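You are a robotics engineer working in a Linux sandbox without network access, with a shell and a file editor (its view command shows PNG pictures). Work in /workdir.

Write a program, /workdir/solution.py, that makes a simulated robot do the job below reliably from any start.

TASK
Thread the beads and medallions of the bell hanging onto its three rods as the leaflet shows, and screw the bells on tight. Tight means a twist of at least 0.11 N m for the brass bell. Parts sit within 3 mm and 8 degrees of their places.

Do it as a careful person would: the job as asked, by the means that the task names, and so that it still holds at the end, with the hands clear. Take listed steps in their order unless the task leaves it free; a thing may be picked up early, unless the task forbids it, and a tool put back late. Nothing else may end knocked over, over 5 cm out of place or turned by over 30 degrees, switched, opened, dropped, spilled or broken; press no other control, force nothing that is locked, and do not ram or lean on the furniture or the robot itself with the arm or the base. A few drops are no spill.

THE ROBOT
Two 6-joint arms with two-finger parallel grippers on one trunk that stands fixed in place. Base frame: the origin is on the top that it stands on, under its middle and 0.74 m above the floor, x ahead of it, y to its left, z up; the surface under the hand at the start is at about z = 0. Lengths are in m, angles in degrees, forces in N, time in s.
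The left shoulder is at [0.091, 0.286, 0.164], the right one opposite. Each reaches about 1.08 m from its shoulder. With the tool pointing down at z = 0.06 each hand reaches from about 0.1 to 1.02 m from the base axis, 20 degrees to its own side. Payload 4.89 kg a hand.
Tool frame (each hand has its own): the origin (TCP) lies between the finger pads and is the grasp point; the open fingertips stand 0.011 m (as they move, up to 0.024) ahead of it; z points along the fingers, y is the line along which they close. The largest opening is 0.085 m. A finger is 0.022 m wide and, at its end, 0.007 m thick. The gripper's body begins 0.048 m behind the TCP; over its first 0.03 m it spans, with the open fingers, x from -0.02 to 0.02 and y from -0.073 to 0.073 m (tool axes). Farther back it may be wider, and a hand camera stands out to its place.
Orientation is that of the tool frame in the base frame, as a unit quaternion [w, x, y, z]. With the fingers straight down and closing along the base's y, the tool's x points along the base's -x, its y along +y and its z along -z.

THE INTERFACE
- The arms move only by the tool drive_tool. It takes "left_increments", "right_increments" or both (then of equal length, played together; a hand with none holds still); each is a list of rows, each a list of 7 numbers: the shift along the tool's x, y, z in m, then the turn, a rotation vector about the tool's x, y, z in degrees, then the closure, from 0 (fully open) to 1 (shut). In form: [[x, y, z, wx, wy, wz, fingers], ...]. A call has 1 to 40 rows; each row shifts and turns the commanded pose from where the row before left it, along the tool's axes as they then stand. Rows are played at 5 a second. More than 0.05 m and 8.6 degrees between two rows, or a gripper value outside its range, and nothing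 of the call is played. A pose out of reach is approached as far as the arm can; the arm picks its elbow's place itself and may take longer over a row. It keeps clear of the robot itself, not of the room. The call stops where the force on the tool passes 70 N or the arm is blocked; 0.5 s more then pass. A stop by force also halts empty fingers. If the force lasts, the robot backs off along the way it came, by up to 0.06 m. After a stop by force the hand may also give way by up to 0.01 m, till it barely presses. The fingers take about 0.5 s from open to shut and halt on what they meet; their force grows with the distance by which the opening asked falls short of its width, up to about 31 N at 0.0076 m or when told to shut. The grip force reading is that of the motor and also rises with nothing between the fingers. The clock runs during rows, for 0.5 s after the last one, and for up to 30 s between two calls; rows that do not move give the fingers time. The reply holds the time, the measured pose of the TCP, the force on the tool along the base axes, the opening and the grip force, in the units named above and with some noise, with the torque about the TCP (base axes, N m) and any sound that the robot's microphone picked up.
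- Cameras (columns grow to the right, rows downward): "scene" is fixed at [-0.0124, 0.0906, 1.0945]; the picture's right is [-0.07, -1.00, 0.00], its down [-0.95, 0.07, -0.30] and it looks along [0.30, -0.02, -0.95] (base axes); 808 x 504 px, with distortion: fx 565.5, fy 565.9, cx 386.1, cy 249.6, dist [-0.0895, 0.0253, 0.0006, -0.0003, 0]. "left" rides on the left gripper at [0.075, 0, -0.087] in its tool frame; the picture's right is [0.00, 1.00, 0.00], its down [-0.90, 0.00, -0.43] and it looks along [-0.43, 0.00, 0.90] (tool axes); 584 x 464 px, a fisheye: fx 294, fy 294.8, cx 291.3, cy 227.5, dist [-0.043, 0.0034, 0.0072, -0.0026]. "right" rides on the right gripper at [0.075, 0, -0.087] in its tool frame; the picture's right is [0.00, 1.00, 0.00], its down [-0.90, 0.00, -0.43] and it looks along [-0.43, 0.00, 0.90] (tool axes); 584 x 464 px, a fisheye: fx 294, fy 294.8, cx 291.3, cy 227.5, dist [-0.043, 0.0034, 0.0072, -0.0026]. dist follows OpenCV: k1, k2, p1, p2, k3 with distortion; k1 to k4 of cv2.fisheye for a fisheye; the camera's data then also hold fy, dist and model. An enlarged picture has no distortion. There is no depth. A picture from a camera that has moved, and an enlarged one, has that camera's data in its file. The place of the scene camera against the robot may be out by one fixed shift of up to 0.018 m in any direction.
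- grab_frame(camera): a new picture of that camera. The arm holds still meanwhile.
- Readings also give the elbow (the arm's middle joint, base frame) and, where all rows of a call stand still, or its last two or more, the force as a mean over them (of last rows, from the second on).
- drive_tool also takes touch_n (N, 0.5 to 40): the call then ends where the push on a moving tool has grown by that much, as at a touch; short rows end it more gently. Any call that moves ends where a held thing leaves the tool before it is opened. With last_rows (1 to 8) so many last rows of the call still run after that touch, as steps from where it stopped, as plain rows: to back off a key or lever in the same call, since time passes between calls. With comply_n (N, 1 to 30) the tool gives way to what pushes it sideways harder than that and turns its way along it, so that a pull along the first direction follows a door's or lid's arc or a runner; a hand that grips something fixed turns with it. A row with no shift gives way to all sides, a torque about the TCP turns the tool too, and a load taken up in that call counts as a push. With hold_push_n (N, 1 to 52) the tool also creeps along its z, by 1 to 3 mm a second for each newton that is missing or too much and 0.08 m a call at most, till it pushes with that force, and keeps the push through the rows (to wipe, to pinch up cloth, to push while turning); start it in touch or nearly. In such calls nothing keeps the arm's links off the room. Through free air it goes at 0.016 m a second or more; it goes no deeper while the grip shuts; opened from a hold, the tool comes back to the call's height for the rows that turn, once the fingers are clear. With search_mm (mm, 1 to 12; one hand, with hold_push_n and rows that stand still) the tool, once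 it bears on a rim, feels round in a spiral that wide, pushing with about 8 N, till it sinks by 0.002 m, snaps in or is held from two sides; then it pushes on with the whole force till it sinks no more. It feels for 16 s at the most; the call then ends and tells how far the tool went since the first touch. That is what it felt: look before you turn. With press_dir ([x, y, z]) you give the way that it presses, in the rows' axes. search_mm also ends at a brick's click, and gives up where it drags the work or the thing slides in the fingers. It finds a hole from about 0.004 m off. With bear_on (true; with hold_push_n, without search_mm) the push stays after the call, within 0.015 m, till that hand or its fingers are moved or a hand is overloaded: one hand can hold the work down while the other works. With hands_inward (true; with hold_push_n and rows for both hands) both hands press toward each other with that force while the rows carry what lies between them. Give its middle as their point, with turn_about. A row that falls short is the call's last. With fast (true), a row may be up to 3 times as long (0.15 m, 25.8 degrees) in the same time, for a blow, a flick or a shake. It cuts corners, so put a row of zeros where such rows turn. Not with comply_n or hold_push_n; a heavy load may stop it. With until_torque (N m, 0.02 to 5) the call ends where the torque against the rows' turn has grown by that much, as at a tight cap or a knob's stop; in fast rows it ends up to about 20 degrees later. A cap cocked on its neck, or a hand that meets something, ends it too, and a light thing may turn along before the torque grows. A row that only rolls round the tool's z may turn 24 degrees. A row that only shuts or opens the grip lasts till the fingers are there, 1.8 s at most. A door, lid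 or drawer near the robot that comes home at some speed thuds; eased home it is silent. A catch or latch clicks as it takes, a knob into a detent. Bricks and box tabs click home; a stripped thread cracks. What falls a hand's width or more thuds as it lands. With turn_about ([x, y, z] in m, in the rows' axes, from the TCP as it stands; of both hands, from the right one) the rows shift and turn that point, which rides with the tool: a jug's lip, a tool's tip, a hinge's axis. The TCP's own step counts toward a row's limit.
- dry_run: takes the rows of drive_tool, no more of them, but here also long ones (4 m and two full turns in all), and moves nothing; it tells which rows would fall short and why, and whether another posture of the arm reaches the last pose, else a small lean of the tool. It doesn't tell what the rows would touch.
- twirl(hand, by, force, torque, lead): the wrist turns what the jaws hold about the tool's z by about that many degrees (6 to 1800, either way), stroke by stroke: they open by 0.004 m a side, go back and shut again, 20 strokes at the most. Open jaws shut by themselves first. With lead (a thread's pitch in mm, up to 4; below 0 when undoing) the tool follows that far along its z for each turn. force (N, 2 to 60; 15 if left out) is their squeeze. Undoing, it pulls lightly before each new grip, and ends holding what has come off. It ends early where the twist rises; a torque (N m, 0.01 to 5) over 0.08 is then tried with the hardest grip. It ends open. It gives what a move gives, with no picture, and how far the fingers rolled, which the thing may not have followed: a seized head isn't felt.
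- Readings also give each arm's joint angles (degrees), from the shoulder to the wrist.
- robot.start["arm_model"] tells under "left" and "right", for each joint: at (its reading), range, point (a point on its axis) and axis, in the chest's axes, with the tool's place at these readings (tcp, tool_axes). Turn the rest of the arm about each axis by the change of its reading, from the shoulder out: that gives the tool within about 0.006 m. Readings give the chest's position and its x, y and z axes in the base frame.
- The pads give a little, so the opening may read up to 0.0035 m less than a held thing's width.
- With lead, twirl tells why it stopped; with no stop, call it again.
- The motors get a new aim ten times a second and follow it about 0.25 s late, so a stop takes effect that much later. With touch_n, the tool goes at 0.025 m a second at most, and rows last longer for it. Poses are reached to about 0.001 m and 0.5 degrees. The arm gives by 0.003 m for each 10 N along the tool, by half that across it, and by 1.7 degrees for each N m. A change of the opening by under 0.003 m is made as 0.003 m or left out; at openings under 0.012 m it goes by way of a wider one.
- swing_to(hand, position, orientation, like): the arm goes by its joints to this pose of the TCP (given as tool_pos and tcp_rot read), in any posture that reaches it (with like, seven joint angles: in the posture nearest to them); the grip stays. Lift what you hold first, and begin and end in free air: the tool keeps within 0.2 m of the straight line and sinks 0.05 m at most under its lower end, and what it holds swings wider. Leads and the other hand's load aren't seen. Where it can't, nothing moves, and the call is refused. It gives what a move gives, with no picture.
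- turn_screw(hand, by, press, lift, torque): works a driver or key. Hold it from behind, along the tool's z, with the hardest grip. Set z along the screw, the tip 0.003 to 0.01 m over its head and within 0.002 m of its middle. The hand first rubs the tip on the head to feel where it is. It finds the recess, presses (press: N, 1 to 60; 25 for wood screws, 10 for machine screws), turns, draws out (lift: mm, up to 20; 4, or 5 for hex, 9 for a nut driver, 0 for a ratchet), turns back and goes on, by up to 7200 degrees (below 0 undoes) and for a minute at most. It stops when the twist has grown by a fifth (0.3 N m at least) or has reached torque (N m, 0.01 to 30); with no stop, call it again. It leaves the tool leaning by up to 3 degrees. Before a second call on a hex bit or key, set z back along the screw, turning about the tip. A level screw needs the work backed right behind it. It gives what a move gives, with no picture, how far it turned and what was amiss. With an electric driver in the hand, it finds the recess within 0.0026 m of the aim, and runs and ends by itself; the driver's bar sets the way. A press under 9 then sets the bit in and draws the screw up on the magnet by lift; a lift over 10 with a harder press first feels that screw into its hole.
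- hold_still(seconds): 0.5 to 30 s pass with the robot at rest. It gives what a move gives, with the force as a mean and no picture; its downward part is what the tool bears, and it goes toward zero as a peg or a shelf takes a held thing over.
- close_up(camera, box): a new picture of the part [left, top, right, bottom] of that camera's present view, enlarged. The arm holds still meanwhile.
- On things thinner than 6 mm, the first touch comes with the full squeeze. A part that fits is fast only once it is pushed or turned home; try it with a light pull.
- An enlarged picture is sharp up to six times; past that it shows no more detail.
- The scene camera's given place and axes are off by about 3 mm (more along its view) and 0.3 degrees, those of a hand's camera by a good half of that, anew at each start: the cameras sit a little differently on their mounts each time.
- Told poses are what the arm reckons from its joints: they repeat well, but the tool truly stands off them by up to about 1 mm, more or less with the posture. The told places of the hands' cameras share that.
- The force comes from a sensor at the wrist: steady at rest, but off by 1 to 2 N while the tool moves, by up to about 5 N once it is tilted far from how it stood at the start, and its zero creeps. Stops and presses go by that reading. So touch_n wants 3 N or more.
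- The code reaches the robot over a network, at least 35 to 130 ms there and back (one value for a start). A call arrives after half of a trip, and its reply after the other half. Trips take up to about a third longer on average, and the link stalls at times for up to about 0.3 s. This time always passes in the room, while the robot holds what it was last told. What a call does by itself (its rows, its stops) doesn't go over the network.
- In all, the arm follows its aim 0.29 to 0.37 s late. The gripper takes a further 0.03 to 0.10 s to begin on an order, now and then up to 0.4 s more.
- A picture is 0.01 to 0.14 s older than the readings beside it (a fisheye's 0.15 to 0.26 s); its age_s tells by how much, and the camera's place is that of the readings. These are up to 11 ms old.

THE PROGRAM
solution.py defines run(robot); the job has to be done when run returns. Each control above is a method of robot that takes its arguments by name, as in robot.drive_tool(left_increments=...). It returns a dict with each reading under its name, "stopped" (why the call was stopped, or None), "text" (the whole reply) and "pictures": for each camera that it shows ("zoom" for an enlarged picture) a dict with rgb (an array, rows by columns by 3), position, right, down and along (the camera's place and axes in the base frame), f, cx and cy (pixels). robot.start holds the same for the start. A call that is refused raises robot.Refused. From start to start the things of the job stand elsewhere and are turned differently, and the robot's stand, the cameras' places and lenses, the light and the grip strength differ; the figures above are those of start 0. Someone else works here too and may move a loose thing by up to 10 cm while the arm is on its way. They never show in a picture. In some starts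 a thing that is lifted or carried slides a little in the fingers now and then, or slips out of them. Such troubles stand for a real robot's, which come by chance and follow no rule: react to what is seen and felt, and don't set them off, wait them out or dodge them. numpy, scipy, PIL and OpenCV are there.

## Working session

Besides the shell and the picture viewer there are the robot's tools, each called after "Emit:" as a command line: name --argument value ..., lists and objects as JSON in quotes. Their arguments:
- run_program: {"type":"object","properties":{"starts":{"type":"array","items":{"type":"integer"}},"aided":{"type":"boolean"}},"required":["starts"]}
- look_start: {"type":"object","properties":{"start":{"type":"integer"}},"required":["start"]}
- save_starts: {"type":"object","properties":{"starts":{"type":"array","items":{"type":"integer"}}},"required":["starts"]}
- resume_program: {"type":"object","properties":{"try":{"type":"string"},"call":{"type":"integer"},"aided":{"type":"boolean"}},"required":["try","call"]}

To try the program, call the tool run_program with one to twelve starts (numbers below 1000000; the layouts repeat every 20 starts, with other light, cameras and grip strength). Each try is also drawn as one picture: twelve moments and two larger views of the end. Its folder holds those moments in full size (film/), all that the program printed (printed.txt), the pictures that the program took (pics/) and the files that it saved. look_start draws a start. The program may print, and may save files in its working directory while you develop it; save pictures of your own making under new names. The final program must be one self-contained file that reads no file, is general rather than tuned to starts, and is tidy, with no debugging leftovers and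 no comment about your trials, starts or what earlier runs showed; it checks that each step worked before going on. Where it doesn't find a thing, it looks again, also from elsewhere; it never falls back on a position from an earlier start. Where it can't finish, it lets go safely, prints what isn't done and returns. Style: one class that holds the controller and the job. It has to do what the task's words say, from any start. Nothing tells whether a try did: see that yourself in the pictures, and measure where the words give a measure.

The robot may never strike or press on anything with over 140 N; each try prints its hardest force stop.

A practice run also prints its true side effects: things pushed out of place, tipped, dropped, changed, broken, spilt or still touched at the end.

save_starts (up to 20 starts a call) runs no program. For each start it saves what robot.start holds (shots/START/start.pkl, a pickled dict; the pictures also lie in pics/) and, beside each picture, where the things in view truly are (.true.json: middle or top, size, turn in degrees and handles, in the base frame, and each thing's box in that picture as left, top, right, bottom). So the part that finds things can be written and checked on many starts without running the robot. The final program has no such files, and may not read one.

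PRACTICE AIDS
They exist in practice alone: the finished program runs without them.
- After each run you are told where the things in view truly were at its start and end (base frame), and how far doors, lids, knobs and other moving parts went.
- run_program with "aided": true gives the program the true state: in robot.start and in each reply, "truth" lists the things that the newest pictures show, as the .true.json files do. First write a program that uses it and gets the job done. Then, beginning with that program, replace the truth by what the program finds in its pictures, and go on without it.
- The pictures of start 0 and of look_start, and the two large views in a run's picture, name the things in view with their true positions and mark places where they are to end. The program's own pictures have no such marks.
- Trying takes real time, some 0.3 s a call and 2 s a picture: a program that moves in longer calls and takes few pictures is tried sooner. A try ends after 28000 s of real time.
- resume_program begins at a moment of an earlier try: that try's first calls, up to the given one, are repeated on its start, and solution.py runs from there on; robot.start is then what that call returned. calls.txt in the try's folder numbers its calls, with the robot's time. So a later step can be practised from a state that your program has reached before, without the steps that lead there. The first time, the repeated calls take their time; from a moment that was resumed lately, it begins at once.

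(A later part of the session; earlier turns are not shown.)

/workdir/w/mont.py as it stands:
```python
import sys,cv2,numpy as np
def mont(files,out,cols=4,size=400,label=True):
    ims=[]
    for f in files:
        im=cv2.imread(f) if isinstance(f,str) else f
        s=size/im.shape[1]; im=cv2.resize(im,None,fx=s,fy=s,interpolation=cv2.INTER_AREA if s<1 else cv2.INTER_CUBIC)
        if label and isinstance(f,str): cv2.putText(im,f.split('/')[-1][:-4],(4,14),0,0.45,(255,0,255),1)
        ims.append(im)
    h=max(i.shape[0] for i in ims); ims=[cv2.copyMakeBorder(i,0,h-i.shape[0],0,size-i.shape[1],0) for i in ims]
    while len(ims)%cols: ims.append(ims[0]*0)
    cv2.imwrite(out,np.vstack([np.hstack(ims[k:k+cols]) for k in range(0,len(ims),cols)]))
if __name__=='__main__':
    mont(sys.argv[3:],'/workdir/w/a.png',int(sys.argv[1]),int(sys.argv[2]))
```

```bash
cd /workdir; cat w/dev.py; echo -------; cat w/x_slip.py; echo ------; cat w/show.py
```

```text
# ======== development only: logging ========
import pickle, time, traceback
np.set_printoptions(precision=4, suppress=True, linewidth=220)
_LOG = open('log.txt', 'w'); _EV = open('events.txt', 'w'); _S = SimpleNamespace(n=0, clock=0, job=None)
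def _log(*a): print(f'{_S.clock:6.1f}', *a, file=_LOG, flush=True)
def _note(*a): print(f'{_S.clock:6.1f}', *a, file=_EV, flush=True); _log('***', *a)
def _extra(rep): return [l for l in rep['text'].split('\n') if not any(l.startswith(k) for k in ('clock','left_','right_','chest','truth','head')) and 'joints allow' not in l]
class _Spy:
    def __init__(s, r): s._r = r; s.start = r.start; s.Refused = r.Refused
    def __getattr__(s, name):
        def call(**kw):
            rep = getattr(s._r, name)(**kw); h = _S.job.hand if _S.job else 'left'
            _S.clock = rep.get('clock', _S.clock)
            if rep.get('pictures') and name in ('close_up', 'grab_frame'):
                _S.n += 1
                for pic in rep['pictures'].values():
                    pic['n'] = _S.n; pic['truth'] = _S.truth = rep.get('truth')
                    d = dict(pic); d['rgb'] = cv2.imencode('.png', pic['rgb'])[1]; d['mount'] = _S.job.arm.mount; d['gain'] = _S.job.arm.gain; d['hand'] = h
                    pickle.dump(d, open(f'v{_S.n:03d}.pkl', 'wb'))
                _log(name, 'pic', _S.n)
            elif name == 'dry_run': _log(name, 'short' in rep['text'] and rep['text'][:200])
            else:
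                _log(name, h[0], len(kw.get(h + '_increments', [])), {k: v for k, v in kw.items() if 'incr' not in k}, rep[h + '_tool_pos'], 'J6', rep[h + '_joint angles'][-1], 'F', rep[h + '_ft_force'], 'T', rep[h + '_torque'], 'gap', rep[h + '_finger_gap'], (rep['stopped'] or '')[:110], _extra(rep) if not rep['stopped'] and _extra(rep) else '')
                ex = [l for l in _extra(rep) if 'sound' in l or 'hear' in l or 'left the' in l]
                if ex: _note('HEARD', ex)
            return rep
        return call
_fit = fit; _FITS = []
def fit(view, outline, p, R, *a, **k):
    r = _fit(view, outline, p, R, *a, **k)
    pts, _ = outline_samples(view, outline, r.p, r.R, 160)
    _FITS.append((view.picture.get('n'), outline.__name__, round(float(r.score), 2), project(view, pts @ r.R.T + r.p).astype(np.float32)))
    _log('  fit', view.picture.get('n'), outline.__name__, r.p, 'd', np.round((r.p - p) * 1e3, 1), 'rot', np.round(turn_of(r.R @ R.T), 1), 'score', round(r.score, 2))
    return r
_fit_part = fit_part
def fit_part(view, kind, *a, **k):
    r = _fit_part(view, kind, *a, **k); _log('     ', kind.name, 'share', round(r.share, 2)); return r
def _short(v):
    if isinstance(v, SimpleNamespace):
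        if hasattr(v, 'name'): return v.name
        if hasattr(v, 'rgb'): return f"pic{v.picture.get('n')}"
        if hasattr(v, 'effort'): return f"<grip {v.p} yaw{yaw_of(v.R):.0f} lean{np.degrees(np.arcsin(v.R[2, 0])):.0f} w{v.width:.4f} up{v.upright}>"
        if hasattr(v, 'p'): return f"<{getattr(getattr(v, 'kind', None), 'name', '')} {v.p} tilt{tilt_of(v.R):.0f}@{bearing(v.R[:, 2]):.0f} yaw{yaw_of(v.R):.1f} s{getattr(v, 'score', 0):.2f} c{getattr(v, 'share', 0):.2f}>"
    if isinstance(v, (list, tuple)): return '[' + ','.join(_short(x) for x in v) + ']'
    if isinstance(v, np.ndarray): return f'R(yaw {yaw_of(v):.0f} z {np.round(v[:, 2], 2)})' if v.shape == (3, 3) and abs(np.linalg.det(v) - 1) < 0.01 else str(v).replace('\n', '')
    if isinstance(v, float): return f'{v:.3f}'
    return str(v)
def _wrap(name):
    f = getattr(BellHanging, name)
    def g(self, *a, **k):
        _log('>', name, _short(a)); r = f(self, *a, **k)
        more = ''
        if name == 'measure_rods': more = f'{self.hand} mount {self.arm.mount} tips {_short(self.tips)}'
        if name == 'survey': more = _short([p for p in self.loose if len(a[1]) > 1 or p.kind is a[1][0]])
        if name == 'measure_held' and self.held: more = f'{self.held.p * 1e3} bore {self.held.R[:, 2]}'
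        if name == 'lower_onto' and self.held: more = f'tip {self.tips[a[0]]} F {self.sense("ft_force")} foot {(self.pose()[0] + self.pose()[1] @ self.held.p)[2] - self.held.kind.half:.4f}'
        if name == 'set_down': more = f'{self.pose()[0]} {_short(self.loose[-1:])}'
        if name in ('look_closely', 'find') and r and getattr(_S, 'truth', None):
            t = min(_S.truth, key=lambda t: np.linalg.norm(np.array(t.get('centre', [9, 9, 9])) - r.p)); more = f"TRUE {t['name']} err {np.round((r.p - t.get('centre', 0)) * 1e3, 1)} tilt {t.get('tilt')}"
        if name in ('look_closely', 'on_rod', 'survey', 'measure_held', 'is_solid'): more += f' pic{_S.n}'
        _note(name, _short(a) if name in ('add', 'find', 'survey') else '', '->', _short(r), more); return r
    setattr(BellHanging, name, g)
for _n in 'measure_rods survey is_solid find plan_grip look_closely pick set_down measure_held hover lower_onto thread on_rod add medallion_skew tighten run_down'.split():
    if hasattr(BellHanging, _n): _wrap(_n)
def run(robot):
    job = BellHanging(_Spy(robot)); _S.job = job
    try: job.run()
    except Exception: _note(traceback.format_exc()); print(traceback.format_exc())
    pickle.dump(_FITS, open('fits.pkl', 'wb')); _note('end')
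-------

# ======== development only: parts are let fall on purpose, medallions are put on askew ========
_thread = BellHanging.thread; _yaws = BellHanging.threading_yaws
def _rng(self):
    if not hasattr(self, 'rng'): self.rng = np.random.default_rng(int(abs(self.robot.start['pictures']['left']['rgb'].sum()))); self.dropped = set()
    return self.rng
def _slippy(self, rod):
    rng = _rng(self); key = (rod, len(self.stacks[rod]))
    if key not in self.dropped and rng.random() < _P_DROP:
        mode = rng.choice(['lift', 'mid', 'hover', 'tip'], p=[.2, .3, .35, .15])
        yaw = _yaws(self, rod)[0]
        p, R = self.carrying_pose(self.tips[rod] + 0.045 * UP, yaw)
        aside = 0.05 * R[:, 1] * np.sign(R[:, 1] @ (p - self.arm.base)) - 0.015 * at_height(R[:, 0], 0)
        if mode == 'mid' and self.aim[0][0] < FAR:
            rows = self.rows(self.aim, (p + aside, R), 0.04); n = rng.integers(1, len(rows))
            self.drive(rows[:n]); self.aim = self.pose()
        elif mode == 'hover': self.travel(p + aside, R)
        elif mode == 'tip': self.travel(p + aside * rng.uniform(0.05, 0.4), R)
        _note('DROP', self.held.kind.name, mode, self.pose()[0])
        self.drive([[0, 0, 0, 0, 0, 0, 0.4]] * 3 + [[0, 0, 0, 0, 0, 0, 1]] * 4); self.drive([[0, 0, 0, 0, 0, 0, 1]] * 2)
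    self.dropped.add(key)
    return _thread(self, rod)
BellHanging.thread = _slippy
def _askew(self, rod):
    yaws = _yaws(self, rod)
    if self.held.kind.flat and _rng(self).random() < _P_SKEW:
        yaw = yaws[0] + _rng(self).uniform(-60, 60)
        if self.reaches(*self.carrying_pose(self.tips[rod] - 0.02 * UP, yaw)): _note('ASKEW', yaw - yaws[0]); return [yaw] + yaws
    return yaws
BellHanging.threading_yaws = _askew
_P_DROP, _P_SKEW = 0.3, 0.5
------
import sys,pickle,cv2,numpy as np; sys.path.insert(0,'/workdir/w')
from mont import mont
def load(run,n):
    d=pickle.load(open(f'{run}/v{n:03d}.pkl','rb')); d['rgb']=cv2.imdecode(d['rgb'],1); return d
if __name__=='__main__':
    cols,size=int(sys.argv[1]),int(sys.argv[2]); ims=[]
    for a in sys.argv[3:]:
        if not a[0].isdigit() or '_' in a:
            run='/workdir/runs/'+a
            try: F=pickle.load(open(run+'/fits.pkl','rb'))
            except Exception: F=[]
            continue
        n=int(a.rstrip('r')); im=load(run,n)['rgb'][:,:,::-1].copy()
        fs=[f for f in F if f[0]==n]
        if fs and not a.endswith('r'):
            best={}
            for f in fs:
                if f[1] not in best or f[2]>=best[f[1]][2]: best[f[1]]=f
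            for f in best.values():
                for u in f[3]: cv2.circle(im,tuple(np.int32(u*16)),14,(255,255,0),-1,cv2.LINE_AA,4)
            cv2.putText(im,' '.join(f'{f[2]:.2f}' for f in best.values()),(4,50),0,0.8,(255,0,255),2)
        cv2.putText(im,f"{run.split('start')[1]}:{n}",(4,22),0,0.8,(255,0,255),2); ims.append(im)
    mont(ims,'/workdir/w/a.png',cols,size)
```

```bash
cd /workdir; cat w/main.py w/dev.py w/x_slip.py > solution.py; python3 -c "import solution"
```

```text
(no output)
```

Emit:
run_program --starts '[12,16,19,4,5,6,17,18]' --aided true

```text
start 12: the program ran to its end; ended at 1543 s after 1058 calls; force stops 0; side effects: none; picture: runs/023_start12/film.png
truly, at the start (base frame, m): green round bead middle [0.279, 0.271, 0.015], turned -92.0 degrees; blue mirror medallion middle [0.348, -0.337, 0.027], turned -85.0 degrees; yellow barrel bead middle [0.341, 0.269, 0.018], turned -92.0 degrees; yellow barrel bead middle [0.277, 0.205, 0.018], turned -92.0 degrees; orange mirror medallion middle [0.343, -0.271, 0.027], turned -85.0 degrees; pink round bead middle [0.339, 0.203, 0.015], turned -92.0 degrees; green round bead middle [0.275, 0.139, 0.015], turned -92.0 degrees; blue mirror medallion middle [0.353, -0.403, 0.027], turned -85.0 degrees; yellow barrel bead middle [0.337, 0.137, 0.018], turned -92.0 degrees; brass bell middle [0.281, -0.276, 0.024], turned -85.0 degrees; brass bell middle [0.286, -0.342, 0.024], turned -85.0 degrees; brass bell middle [0.291, -0.408, 0.024], turned -85.0 degrees; bell hanging leaflet middle [0.58, -0.311, 0.133], turned -100.0 degrees; hanger bar middle [0.295, -0.08, 0.076], turned -90.0 degrees; bead bar holder middle [0.295, -0.08, 0.014], turned -90.0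 degrees; bead tray middle [0.308, 0.204, 0.007], turned -92.0 degrees
truly, at the end (base frame, m): green round bead middle [0.295, -0.161, 0.049], turned 107.0 degrees; blue mirror medallion middle [0.296, -0.001, 0.081], turned -91.0 degrees; yellow barrel bead middle [0.295, -0.161, 0.116], turned 59.0 degrees; yellow barrel bead middle [0.296, -0.001, 0.116], turned -83.0 degrees; orange mirror medallion middle [0.295, -0.081, 0.087], turned -90.0 degrees; pink round bead middle [0.295, -0.081, 0.119], turned -153.0 degrees; green round bead middle [0.295, -0.001, 0.049], turned -93.0 degrees; blue mirror medallion middle [0.295, -0.161, 0.081], turned -90.0 degrees; yellow barrel bead middle [0.295, -0.081, 0.052], turned -96.0 degrees; brass bell middle [0.295, 0.0, 0.147], turned -93.0 degrees; brass bell middle [0.295, -0.08, 0.147], turned -148.0 degrees; brass bell middle [0.295, -0.16, 0.147], turned 19.0 degrees

start 16: the program ran to its end; ended at 1221 s after 811 calls; force stops 0; side effects: none; picture: runs/023_start16/film.png
truly, at the start (base frame, m): green round bead middle [0.229, 0.254, 0.015], turned -90.0 degrees; blue mirror medallion middle [0.284, -0.355, 0.027], turned -99.0 degrees; yellow barrel bead middle [0.291, 0.254, 0.018], turned -90.0 degrees; yellow barrel bead middle [0.23, 0.188, 0.018], turned -90.0 degrees; orange mirror medallion middle [0.294, -0.289, 0.027], turned -99.0 degrees; pink round bead middle [0.292, 0.188, 0.015], turned -90.0 degrees; green round bead middle [0.23, 0.122, 0.015], turned -90.0 degrees; blue mirror medallion middle [0.274, -0.42, 0.027], turned -99.0 degrees; yellow barrel bead middle [0.292, 0.122, 0.018], turned -90.0 degrees; brass bell middle [0.233, -0.28, 0.024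], turned -99.0 degrees; brass bell middle [0.223, -0.345, 0.024], turned -99.0 degrees; brass bell middle [0.212, -0.41, 0.024], turned -99.0 degrees; bell hanging leaflet middle [0.519, -0.355, 0.133], turned -81.0 degrees; hanger bar middle [0.245, -0.08, 0.076], turned -90.0 degrees
truly, at the end (base frame, m): green round bead middle [0.245, -0.16, 0.049], turned 49.0 degrees; blue mirror medallion middle [0.245, 0.001, 0.081], turned -90.0 degrees; yellow barrel bead middle [0.245, -0.16, 0.116], turned -99.0 degrees; yellow barrel bead middle [0.245, 0.001, 0.116], turned -42.0 degrees; orange mirror medallion middle [0.245, -0.08, 0.087], turned -90.0 degrees; pink round bead middle [0.245, -0.08, 0.119], turned -93.0 degrees; green round bead middle [0.245, 0.0, 0.049], turned -89.0 degrees; blue mirror medallion middle [0.245, -0.16, 0.081], turned -90.0 degrees; yellow barrel bead middle [0.245, -0.079, 0.052], turned -90.0 degrees; brass bell middle [0.245, 0.0, 0.147], turned 28.0 degrees; brass bell middle [0.245, -0.08, 0.147], turned -17.0 degrees; brass bell middle [0.245, -0.16, 0.147], turned -139.0 degrees

start 19: the program ran to its end; ended at 1306 s after 892 calls; force stops 0; side effects: none; picture: runs/023_start19/film.png
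truly, at the start (base frame, m): green round bead middle [0.263, 0.302, 0.015], turned -80.0 degrees; blue mirror medallion middle [0.344, -0.291, 0.027], turned -89.0 degrees; yellow barrel bead middle [0.324, 0.313, 0.018], turned -80.0 degrees; yellow barrel bead middle [0.274, 0.237, 0.018], turned -80.0 degrees; orange mirror medallion middle [0.342, -0.225, 0.027], turned -89.0 degrees; pink round bead middle [0.335, 0.248, 0.015], turned -80.0 degrees; green round bead middle [0.286, 0.172, 0.015], turned -80.0 degrees; blue mirror medallion middle [0.345, -0.357, 0.027], turned -89.0 degrees; yellow barrel bead middle [0.347, 0.183, 0.018], turned -80.0 degrees; brass bell middle [0.28, -0.226, 0.024], turned -89.0 degrees; brass bell middle [0.282, -0.292, 0.024], turned -89.0 degrees; brass bell middle [0.283, -0.358, 0.024], turned -89.0 degrees; hanger bar middle [0.295, -0.03, 0.076], turned -90.0 degrees; bead bar holder middle [0.295, -0.03, 0.014], turned -90.0 degrees; bell hanging leaflet middle [0.575, -0.291, 0.133], turned -82.0 degrees
truly, at the end (base frame, m): green round bead middle [0.295, -0.11, 0.049], turned -102.0 degrees; blue mirror medallion middle [0.296, 0.05, 0.081], turned -90.0 degrees; yellow barrel bead middle [0.296, -0.11, 0.116], turned -37.0 degrees; yellow barrel bead middle [0.296, 0.05, 0.116], turned 138.0 degrees; orange mirror medallion middle [0.296, -0.03, 0.087], turned -90.0 degrees; pink round bead middle [0.296, -0.03, 0.119], turned -93.0 degrees; green round bead middle [0.296, 0.05, 0.049], turned -83.0 degrees; blue mirror medallion middle [0.296, -0.11, 0.081], turned -90.0 degrees; yellow barrel bead middle [0.295, -0.03, 0.052], turned -70.0 degrees; brass bell middle [0.295, 0.05, 0.147], turned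 -117.0 degrees; brass bell middle [0.295, -0.03, 0.147], turned -121.0 degrees; brass bell middle [0.295, -0.11, 0.147], turned -117.0 degrees

start 4: the program ran to its end; ended at 1724 s after 1801 calls; force stops 0; side effects: none; picture: runs/023_start4/film.png
truly, at the start (base frame, m): green round bead middle [0.281, 0.224, 0.015], turned -92.0 degrees; blue mirror medallion middle [0.35, -0.401, 0.027], turned -97.0 degrees; yellow barrel bead middle [0.343, 0.222, 0.018], turned -92.0 degrees; yellow barrel bead middle [0.279, 0.158, 0.018], turned -92.0 degrees; orange mirror medallion middle [0.358, -0.335, 0.027], turned -97.0 degrees; pink round bead middle [0.341, 0.156, 0.015], turned -92.0 degrees; green round bead middle [0.277, 0.092, 0.015], turned -92.0 degrees; blue mirror medallion middle [0.342, -0.466, 0.027], turned -97.0 degrees; yellow barrel bead middle [0.339, 0.09, 0.018], turned -92.0 degrees; brass bell middle [0.297, -0.328, 0.024], turned -97.0 degrees; brass bell middle [0.289, -0.393, 0.024], turned -97.0 degrees; brass bell middle [0.281, -0.459, 0.024], turned -97.0 degrees; bell hanging leaflet middle [0.569, -0.444, 0.133], turned -94.0 degrees
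truly, at the end (base frame, m): green round bead middle [0.296, -0.21, 0.049], turned -96.0 degrees; blue mirror medallion middle [0.296, -0.05, 0.081], turned -90.0 degrees; yellow barrel bead middle [0.343, 0.223, 0.018], turned -92.0 degrees; yellow barrel bead middle [0.296, -0.05, 0.116], turned -93.0 degrees; orange mirror medallion middle [0.296, -0.13, 0.087], turned -90.0 degrees; pink round bead middle [0.056, 0.012, 0.011], turned -179.0 degrees; green round bead middle [0.296, -0.05, 0.049], turned 30.0 degrees; blue mirror medallion middle [0.296, -0.21, 0.081], turned -90.0 degrees; yellow barrel bead middle [0.295, -0.13, 0.052], turned -94.0 degrees; brass bell middle [0.297, -0.327, 0.024], turned -97.0 degrees; brass bell middle [0.289, -0.393, 0.024], turned -97.0 degrees; brass bell middle [0.281, -0.458, 0.024], turned -97.0 degrees
Stopped: no pink bead can be picked up.
Not done: the bell is not on the left rod.
Not done: no bell is tight on the left rod.
Not done: the pink bead is not on the middle rod.
Not done: the bell is not on the middle rod.
Not done: no bell is tight on the middle rod.
Not done: the yellow bead is not on the right rod.
Not done: the bell is not on the right rod.
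Not done: no bell is tight on the right rod.

start 5: the program ran to its end; ended at 1106 s after 736 calls; force stops 0; side effects: none; picture: runs/023_start5/film.png
truly, at the start (base frame, m): green round bead middle [0.291, 0.267, 0.015], turned -95.0 degrees; blue mirror medallion middle [0.341, -0.35, 0.027], turned -90.0 degrees; yellow barrel bead middle [0.353, 0.261, 0.018], turned -95.0 degrees; yellow barrel bead middle [0.285, 0.201, 0.018], turned -95.0 degrees; orange mirror medallion middle [0.341, -0.284, 0.027], turned -90.0 degrees; pink round bead middle [0.347, 0.196, 0.015], turned -95.0 degrees; green round bead middle [0.279, 0.135, 0.015], turned -95.0 degrees; blue mirror medallion middle [0.341, -0.416, 0.027], turned -90.0 degrees; yellow barrel bead middle [0.341, 0.13, 0.018], turned -95.0 degrees; brass bell middle [0.279, -0.284, 0.024], turned -90.0 degrees; brass bell middle [0.279, -0.35, 0.024], turned -90.0 degrees; brass bell middle [0.279, -0.416, 0.024], turned -90.0 degrees; bell hanging leaflet middle [0.598, -0.356, 0.133], turned -94.0 degrees; hanger bar middle [0.295, -0.08, 0.076], turned -90.0 degrees; bead bar holder middle [0.295, -0.08, 0.014], turned -90.0 degrees; bead tray middle [0.316, 0.198, 0.007], turned -95.0 degrees
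truly, at the end (base frame, m): green round bead middle [0.296, -0.16, 0.049], turned -36.0 degrees; blue mirror medallion middle [0.296, 0.001, 0.081], turned -90.0 degrees; yellow barrel bead middle [0.295, -0.159, 0.116], turned -65.0 degrees; yellow barrel bead middle [0.296, 0.0, 0.116], turned -96.0 degrees; orange mirror medallion middle [0.295, -0.079, 0.087], turned -90.0 degrees; pink round bead middle [0.295, -0.079, 0.119], turned 73.0 degrees; green round bead middle [0.296, 0.001, 0.049], turned -107.0 degrees; blue mirror medallion middle [0.296, -0.159, 0.081], turned -90.0 degrees; yellow barrel bead middle [0.296, -0.079, 0.052], turned -102.0 degrees; brass bell middle [0.295, 0.0, 0.147], turned 61.0 degrees; brass bell middle [0.295, -0.08, 0.147], turned -128.0 degrees; brass bell middle [0.295, -0.16, 0.147], turned -115.0 degrees

start 6: the program ran to its end; ended at 1166 s after 769 calls; force stops 0; side effects: none; picture: runs/023_start6/film.png
truly, at the start (base frame, m): green round bead middle [0.219, 0.312, 0.015], turned -87.0 degrees; blue mirror medallion middle [0.289, -0.291, 0.027], turned -93.0 degrees; yellow barrel bead middle [0.281, 0.315, 0.018], turned -87.0 degrees; yellow barrel bead middle [0.222, 0.246, 0.018], turned -87.0 degrees; orange mirror medallion middle [0.293, -0.226, 0.027], turned -93.0 degrees; pink round bead middle [0.284, 0.249, 0.015], turned -87.0 degrees; green round bead middle [0.225, 0.18, 0.015], turned -87.0 degrees; blue mirror medallion middle [0.286, -0.357, 0.027], turned -93.0 degrees; yellow barrel bead middle [0.287, 0.183, 0.018], turned -87.0 degrees; brass bell middle [0.231, -0.222, 0.024], turned -93.0 degrees; brass bell middle [0.228, -0.288, 0.024], turned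 -93.0 degrees; brass bell middle [0.224, -0.354, 0.024], turned -93.0 degrees; hanger bar middle [0.245, -0.03, 0.076], turned -90.0 degrees; bead bar holder middle [0.245, -0.03, 0.014], turned -90.0 degrees; bead tray middle [0.253, 0.248, 0.007], turned -87.0 degrees; bell hanging leaflet middle [0.532, -0.325, 0.133], turned -90.0 degrees
truly, at the end (base frame, m): green round bead middle [0.245, -0.11, 0.049], turned -63.0 degrees; blue mirror medallion middle [0.245, 0.05, 0.081], turned -91.0 degrees; yellow barrel bead middle [0.245, -0.11, 0.116], turned -74.0 degrees; yellow barrel bead middle [0.246, 0.05, 0.116], turned -88.0 degrees; orange mirror medallion middle [0.246, -0.03, 0.087], turned -90.0 degrees; pink round bead middle [0.246, -0.03, 0.119], turned -116.0 degrees; green round bead middle [0.245, 0.051, 0.049], turned -87.0 degrees; blue mirror medallion middle [0.245, -0.11, 0.081], turned 90.0 degrees; yellow barrel bead middle [0.245, -0.03, 0.052], turned -87.0 degrees; brass bell middle [0.245, 0.05, 0.147], turned -120.0 degrees; brass bell middle [0.245, -0.03, 0.147], turned -126.0 degrees; brass bell middle [0.245, -0.11, 0.147], turned -120.0 degrees

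start 17: the program ran to its end; ended at 1379 s after 921 calls; force stops 0; side effects: none; picture: runs/023_start17/film.png
truly, at the start (base frame, m): green round bead middle [0.271, 0.245, 0.015], turned -84.0 degrees; blue mirror medallion middle [0.333, -0.362, 0.027], turned -93.0 degrees; yellow barrel bead middle [0.333, 0.252, 0.018], turned -84.0 degrees; yellow barrel bead middle [0.278, 0.18, 0.018], turned -84.0 degrees; orange mirror medallion middle [0.337, -0.296, 0.027], turned -93.0 degrees; pink round bead middle [0.34, 0.186, 0.015], turned -84.0 degrees; green round bead middle [0.286, 0.114, 0.015], turned -84.0 degrees; blue mirror medallion middle [0.329, -0.428, 0.027], turned -93.0 degrees; yellow barrel bead middle [0.347, 0.121, 0.018], turned -84.0 degrees; brass bell middle [0.275, -0.292, 0.024], turned -93.0 degrees; brass bell middle [0.271, -0.358, 0.024], turned -93.0 degrees; brass bell middle [0.267, -0.424, 0.024], turned -93.0 degrees; bell hanging leaflet middle [0.57, -0.403, 0.133], turned -84.0 degrees; hanger bar middle [0.295, -0.08, 0.076], turned -90.0 degrees; bead bar holder middle [0.295, -0.08, 0.014], turned -90.0 degrees; bead tray middle [0.309, 0.183, 0.007], turned -84.0 degrees
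truly, at the end (base frame, m): green round bead middle [0.295, -0.16, 0.049], turned 44.0 degrees; blue mirror medallion middle [0.296, 0.0, 0.081], turned 90.0 degrees; yellow barrel bead middle [0.295, -0.159, 0.116], turned -47.0 degrees; yellow barrel bead middle [0.296, 0.0, 0.116], turned -83.0 degrees; orange mirror medallion middle [0.296, -0.079, 0.087], turned -90.0 degrees; pink round bead middle [0.296, -0.079, 0.119], turned -78.0 degrees; green round bead middle [0.296, 0.001, 0.049], turned -72.0 degrees; blue mirror medallion middle [0.295, -0.16, 0.081], turned -90.0 degrees; yellow barrel bead middle [0.295, -0.079, 0.052], turned -71.0 degrees; brass bell middle [0.295, 0.0, 0.147], turned -129.0 degrees; brass bell middle [0.295, -0.08, 0.147], turned -174.0 degrees; brass bell middle [0.295, -0.16, 0.147], turned -172.0 degrees

start 18: the program ran to its end; ended at 1506 s after 972 calls; force stops 0; side effects: none; picture: runs/023_start18/film.png
truly, at the start (base frame, m): green round bead middle [0.284, 0.249, 0.015], turned -91.0 degrees; blue mirror medallion middle [0.341, -0.35, 0.027], turned -90.0 degrees; yellow barrel bead middle [0.346, 0.248, 0.018], turned -91.0 degrees; yellow barrel bead middle [0.283, 0.183, 0.018], turned -91.0 degrees; orange mirror medallion middle [0.341, -0.284, 0.027], turned -90.0 degrees; pink round bead middle [0.345, 0.182, 0.015], turned -91.0 degrees; green round bead middle [0.282, 0.117, 0.015], turned -91.0 degrees; blue mirror medallion middle [0.341, -0.416, 0.027], turned -90.0 degrees; yellow barrel bead middle [0.344, 0.116, 0.018], turned -91.0 degrees; brass bell middle [0.279, -0.284, 0.024], turned -90.0 degrees; brass bell middle [0.279, -0.35, 0.024], turned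 -90.0 degrees; brass bell middle [0.279, -0.416, 0.024], turned -90.0 degrees; bell hanging leaflet middle [0.558, -0.309, 0.133], turned -77.0 degrees; hanger bar middle [0.295, -0.08, 0.076], turned -90.0 degrees; bead bar holder middle [0.295, -0.08, 0.014], turned -90.0 degrees; bell tray middle [0.31, -0.35, 0.007], turned -90.0 degrees
truly, at the end (base frame, m): green round bead middle [0.296, -0.161, 0.049], turned -80.0 degrees; blue mirror medallion middle [0.295, -0.001, 0.081], turned -91.0 degrees; yellow barrel bead middle [0.296, -0.161, 0.116], turned -80.0 degrees; yellow barrel bead middle [0.295, 0.0, 0.116], turned -54.0 degrees; orange mirror medallion middle [0.296, -0.081, 0.087], turned 91.0 degrees; pink round bead middle [0.295, -0.081, 0.119], turned -53.0 degrees; green round bead middle [0.295, -0.001, 0.049], turned -93.0 degrees; blue mirror medallion middle [0.296, -0.161, 0.081], turned 90.0 degrees; yellow barrel bead middle [0.296, -0.081, 0.052], turned -98.0 degrees; brass bell middle [0.295, -0.001, 0.147], turned 57.0 degrees; brass bell middle [0.295, -0.081, 0.147], turned 80.0 degrees; brass bell middle [0.295, -0.161, 0.147], turned -124.0 degrees
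```

```bash
cd /workdir; grep -n "DROP" runs/023_start*/events.txt | wc -l; grep -n -A60 "DROP pink" runs/023_start4/events.txt | cut -c1-260 | head -90
```

```text
30
123: 516.8 DROP pink bead mid [0.3332 0.0828 0.2242]
124- 519.4 HEARD ['heard: thud']
125- 520.4 thread  -> False 
126- 529.8 on_rod  -> None  pic99
127- 533.1 survey [[0.3332 0.0828 0.3   ],[pink bead]] -> None [] pic100
128- 535.5 survey [[0.33 0.17 0.3 ],[pink bead]] -> None [] pic101
129- 544.9 survey [[ 0.33 -0.09  0.3 ],[pink bead]] -> None [] pic103
130- 555.3 survey [[0.55 0.17 0.36],[pink bead]] -> None [] pic105
131- 566.4 survey [[ 0.55 -0.09  0.36],[pink bead]] -> None [] pic106
132- 573.9 survey [[0.33 0.45 0.3 ],[pink bead]] -> None [] pic107
133- 578.1 survey [[0.55 0.45 0.36],[pink bead]] -> None [] pic108
134- 584.7 survey [[ 0.33 -0.35  0.3 ],[pink bead]] -> None [<pink bead [0.0577 0.0062 0.0154] tilt72@29 yaw-240.1 s0.79 c0.60>] pic110
135- 584.7 find [pink bead,[0.3332 0.0828 0.2302]] -> <pink bead [0.0577 0.0062 0.0154] tilt72@29 yaw-240.1 s0.79 c0.60> TRUE pink round bead err [ 1.7 -5.8  4.4] tilt 51
136- 589.0 plan_grip  -> None 
137- 589.0 look_closely  -> None  pic110
138- 589.0 pick  -> False 
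139- 597.5 survey [[0.4512 0.4796 0.36  ],[pink bead]] -> None [] pic111
140- 600.8 survey [[0.55 0.45 0.36],[pink bead]] -> None [] pic112
141- 605.6 survey [[0.33 0.45 0.3 ],[pink bead]] -> None [] pic113
142- 610.2 survey [[0.55 0.17 0.36],[pink bead]] -> None [] pic114
143- 614.3 survey [[0.33 0.17 0.3 ],[pink bead]] -> None [] pic115
144- 622.3 survey [[ 0.55 -0.09  0.36],[pink bead]] -> None [] pic116
145- 626.3 survey [[ 0.33 -0.09  0.3 ],[pink bead]] -> None [] pic118
146- 633.0 survey [[ 0.55 -0.35  0.36],[pink bead]] -> None [] pic120
147- 641.3 survey [[ 0.33 -0.35  0.3 ],[pink bead]] -> None [<pink bead [0.0565 0.0087 0.0133] tilt72@28 yaw-240.1 s0.78 c0.61>] pic122
148- 641.3 find [pink bead,[0.4512 0.4796 0.6197]] -> <pink bead [0.0565 0.0087 0.0133] tilt72@28 yaw-240.1 s0.78 c0.61> TRUE pink round bead err [ 0.5 -3.3  2.3] tilt 51
149- 645.8 plan_grip  -> None 
150- 645.8 look_closely  -> None  pic122
151- 645.8 pick  -> False 
152- 654.3 survey [[0.4512 0.4799 0.36  ],[pink bead]] -> None [] pic123
153- 657.5 survey [[0.55 0.45 0.36],[pink bead]] -> None [] pic124
154- 662.4 survey [[0.33 0.45 0.3 ],[pink bead]] -> None [] pic125
155- 667.1 survey [[0.55 0.17 0.36],[pink bead]] -> None [] pic126
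156- 671.1 survey [[0.33 0.17 0.3 ],[pink bead]] -> None [] pic127
157- 679.3 survey [[ 0.55 -0.09  0.36],[pink bead]] -> None [] pic128
158- 683.3 survey [[ 0.33 -0.09  0.3 ],[pink bead]] -> None [] pic130
159- 690.2 survey [[ 0.55 -0.35  0.36],[pink bead]] -> None [] pic135
160- 710.9 survey [[ 0.33 -0.35  0.3 ],[pink bead]] -> None [<pink bead [0.057  0.0075 0.0143] tilt72@28 yaw-240.2 s0.77 c0.60>] pic137
161- 710.9 find [pink bead,[0.4512 0.4799 0.6199]] -> <pink bead [0.057  0.0075 0.0143] tilt72@28 yaw-240.2 s0.77 c0.60> TRUE pink round bead err [ 1.  -4.5  3.3] tilt 51
162- 715.1 plan_grip  -> None 
163- 715.1 look_closely  -> None  pic137
164- 715.1 pick  -> False 
165- 723.7 survey [[0.4513 0.4803 0.36  ],[pink bead]] -> None [] pic138
166- 726.0 survey [[0.55 0.45 0.36],[pink bead]] -> None [] pic139
167- 730.0 survey [[0.33 0.45 0.3 ],[pink bead]] -> None [] pic140
168- 734.6 survey [[0.55 0.17 0.36],[pink bead]] -> None [] pic141
169- 738.6 survey [[0.33 0.17 0.3 ],[pink bead]] -> None [] pic142
170- 746.7 survey [[ 0.55 -0.09  0.36],[pink bead]] -> None [] pic143
171- 750.9 survey [[ 0.33 -0.09  0.3 ],[pink bead]] -> None [] pic145
172- 757.3 survey [[ 0.55 -0.35  0.36],[pink bead]] -> None [] pic147
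173- 765.7 survey [[ 0.33 -0.35  0.3 ],[pink bead]] -> None [<pink bead [0.0569 0.0081 0.0134] tilt73@27 yaw-240.2 s0.79 c0.61>] pic149
174- 765.7 find [pink bead,[0.4513 0.4803 0.6182]] -> <pink bead [0.0569 0.0081 0.0134] tilt73@27 yaw-240.2 s0.79 c0.61> TRUE pink round bead err [ 0.9 -3.9  2.4] tilt 51
175- 770.0 plan_grip  -> None 
176- 770.0 look_closely  -> None  pic149
177- 770.0 pick  -> False 
178- 778.6 survey [[0.452  0.4798 0.36  ],[pink bead]] -> None [] pic150
179- 781.8 survey [[0.55 0.45 0.36],[pink bead]] -> None [] pic151
180- 786.9 survey [[0.33 0.45 0.3 ],[pink bead]] -> None [] pic152
181- 791.5 survey [[0.55 0.17 0.36],[pink bead]] -> None [] pic153
182- 795.6 survey [[0.33 0.17 0.3 ],[pink bead]] -> None [] pic154
183- 803.8 survey [[ 0.55 -0.09  0.36],[pink bead]] -> None [] pic155
```

View /workdir/runs/023_start4/film.png

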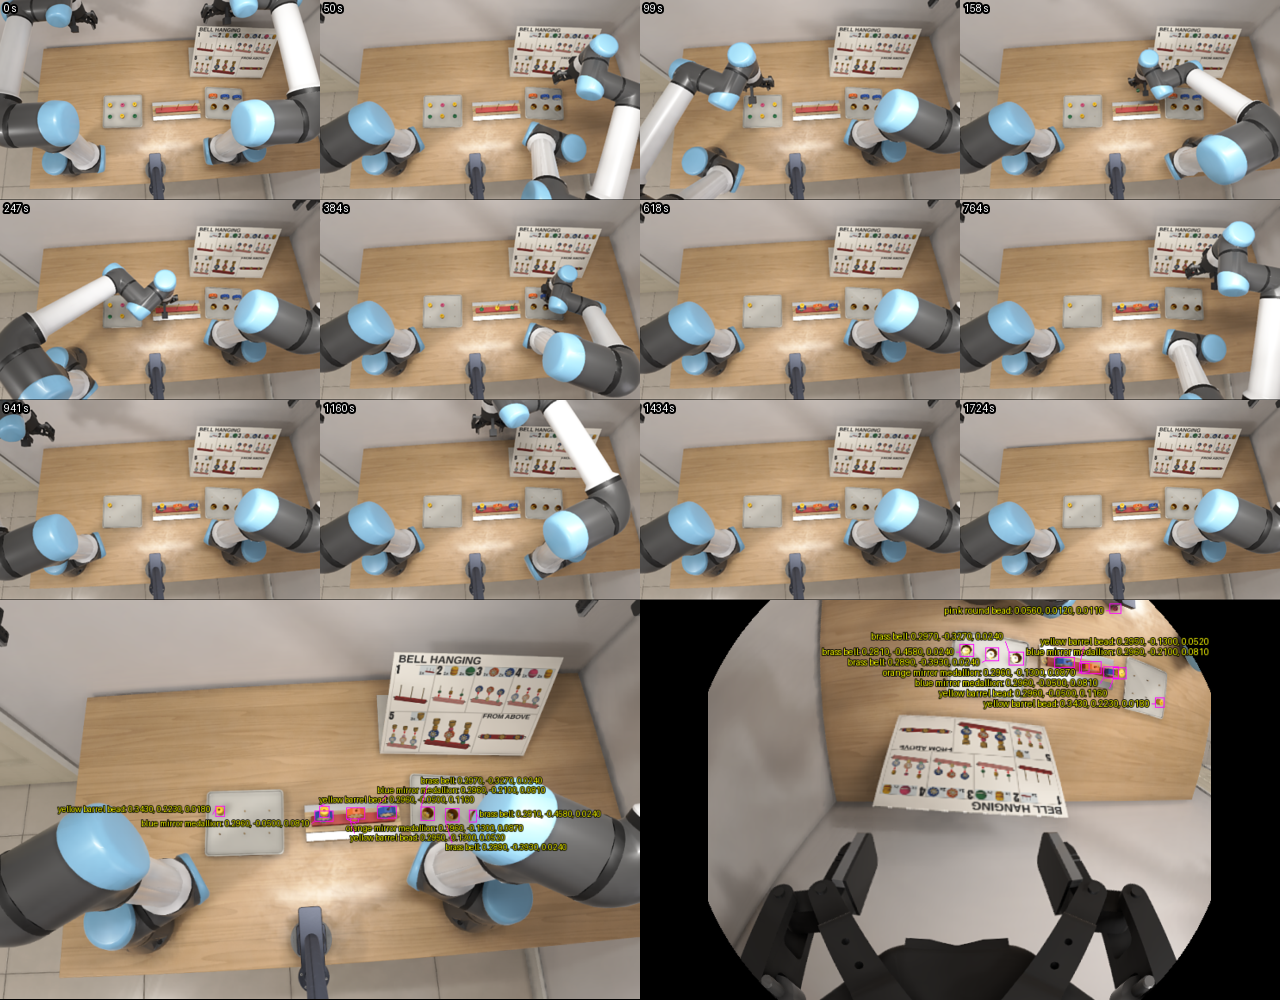

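```bash
cd /workdir; cp w/main.py solution.py; python3 -c "import solution"; python3 -m pyflakes solution.py 2>&1 | head; grep -n "open(\|pickle\|truth\|print(" solution.py; md5sum solution.py w/main.py
```

```text
python3.13: No module named pyflakes
1164:                print(f'Not done: the medallion on the {name} rod is not seen in line with the bar.')
1175:                print(f'Not done: the {layer[rod].name} is not on the {name} rod.')
1177:                print(f'Not done: no bell is tight on the {name} rod.')
1183:            print(f'Stopped: {trouble}.')
716ecbedeef3510c42afa406015fea8b  solution.py
716ecbedeef3510c42afa406015fea8b  w/main.py
```

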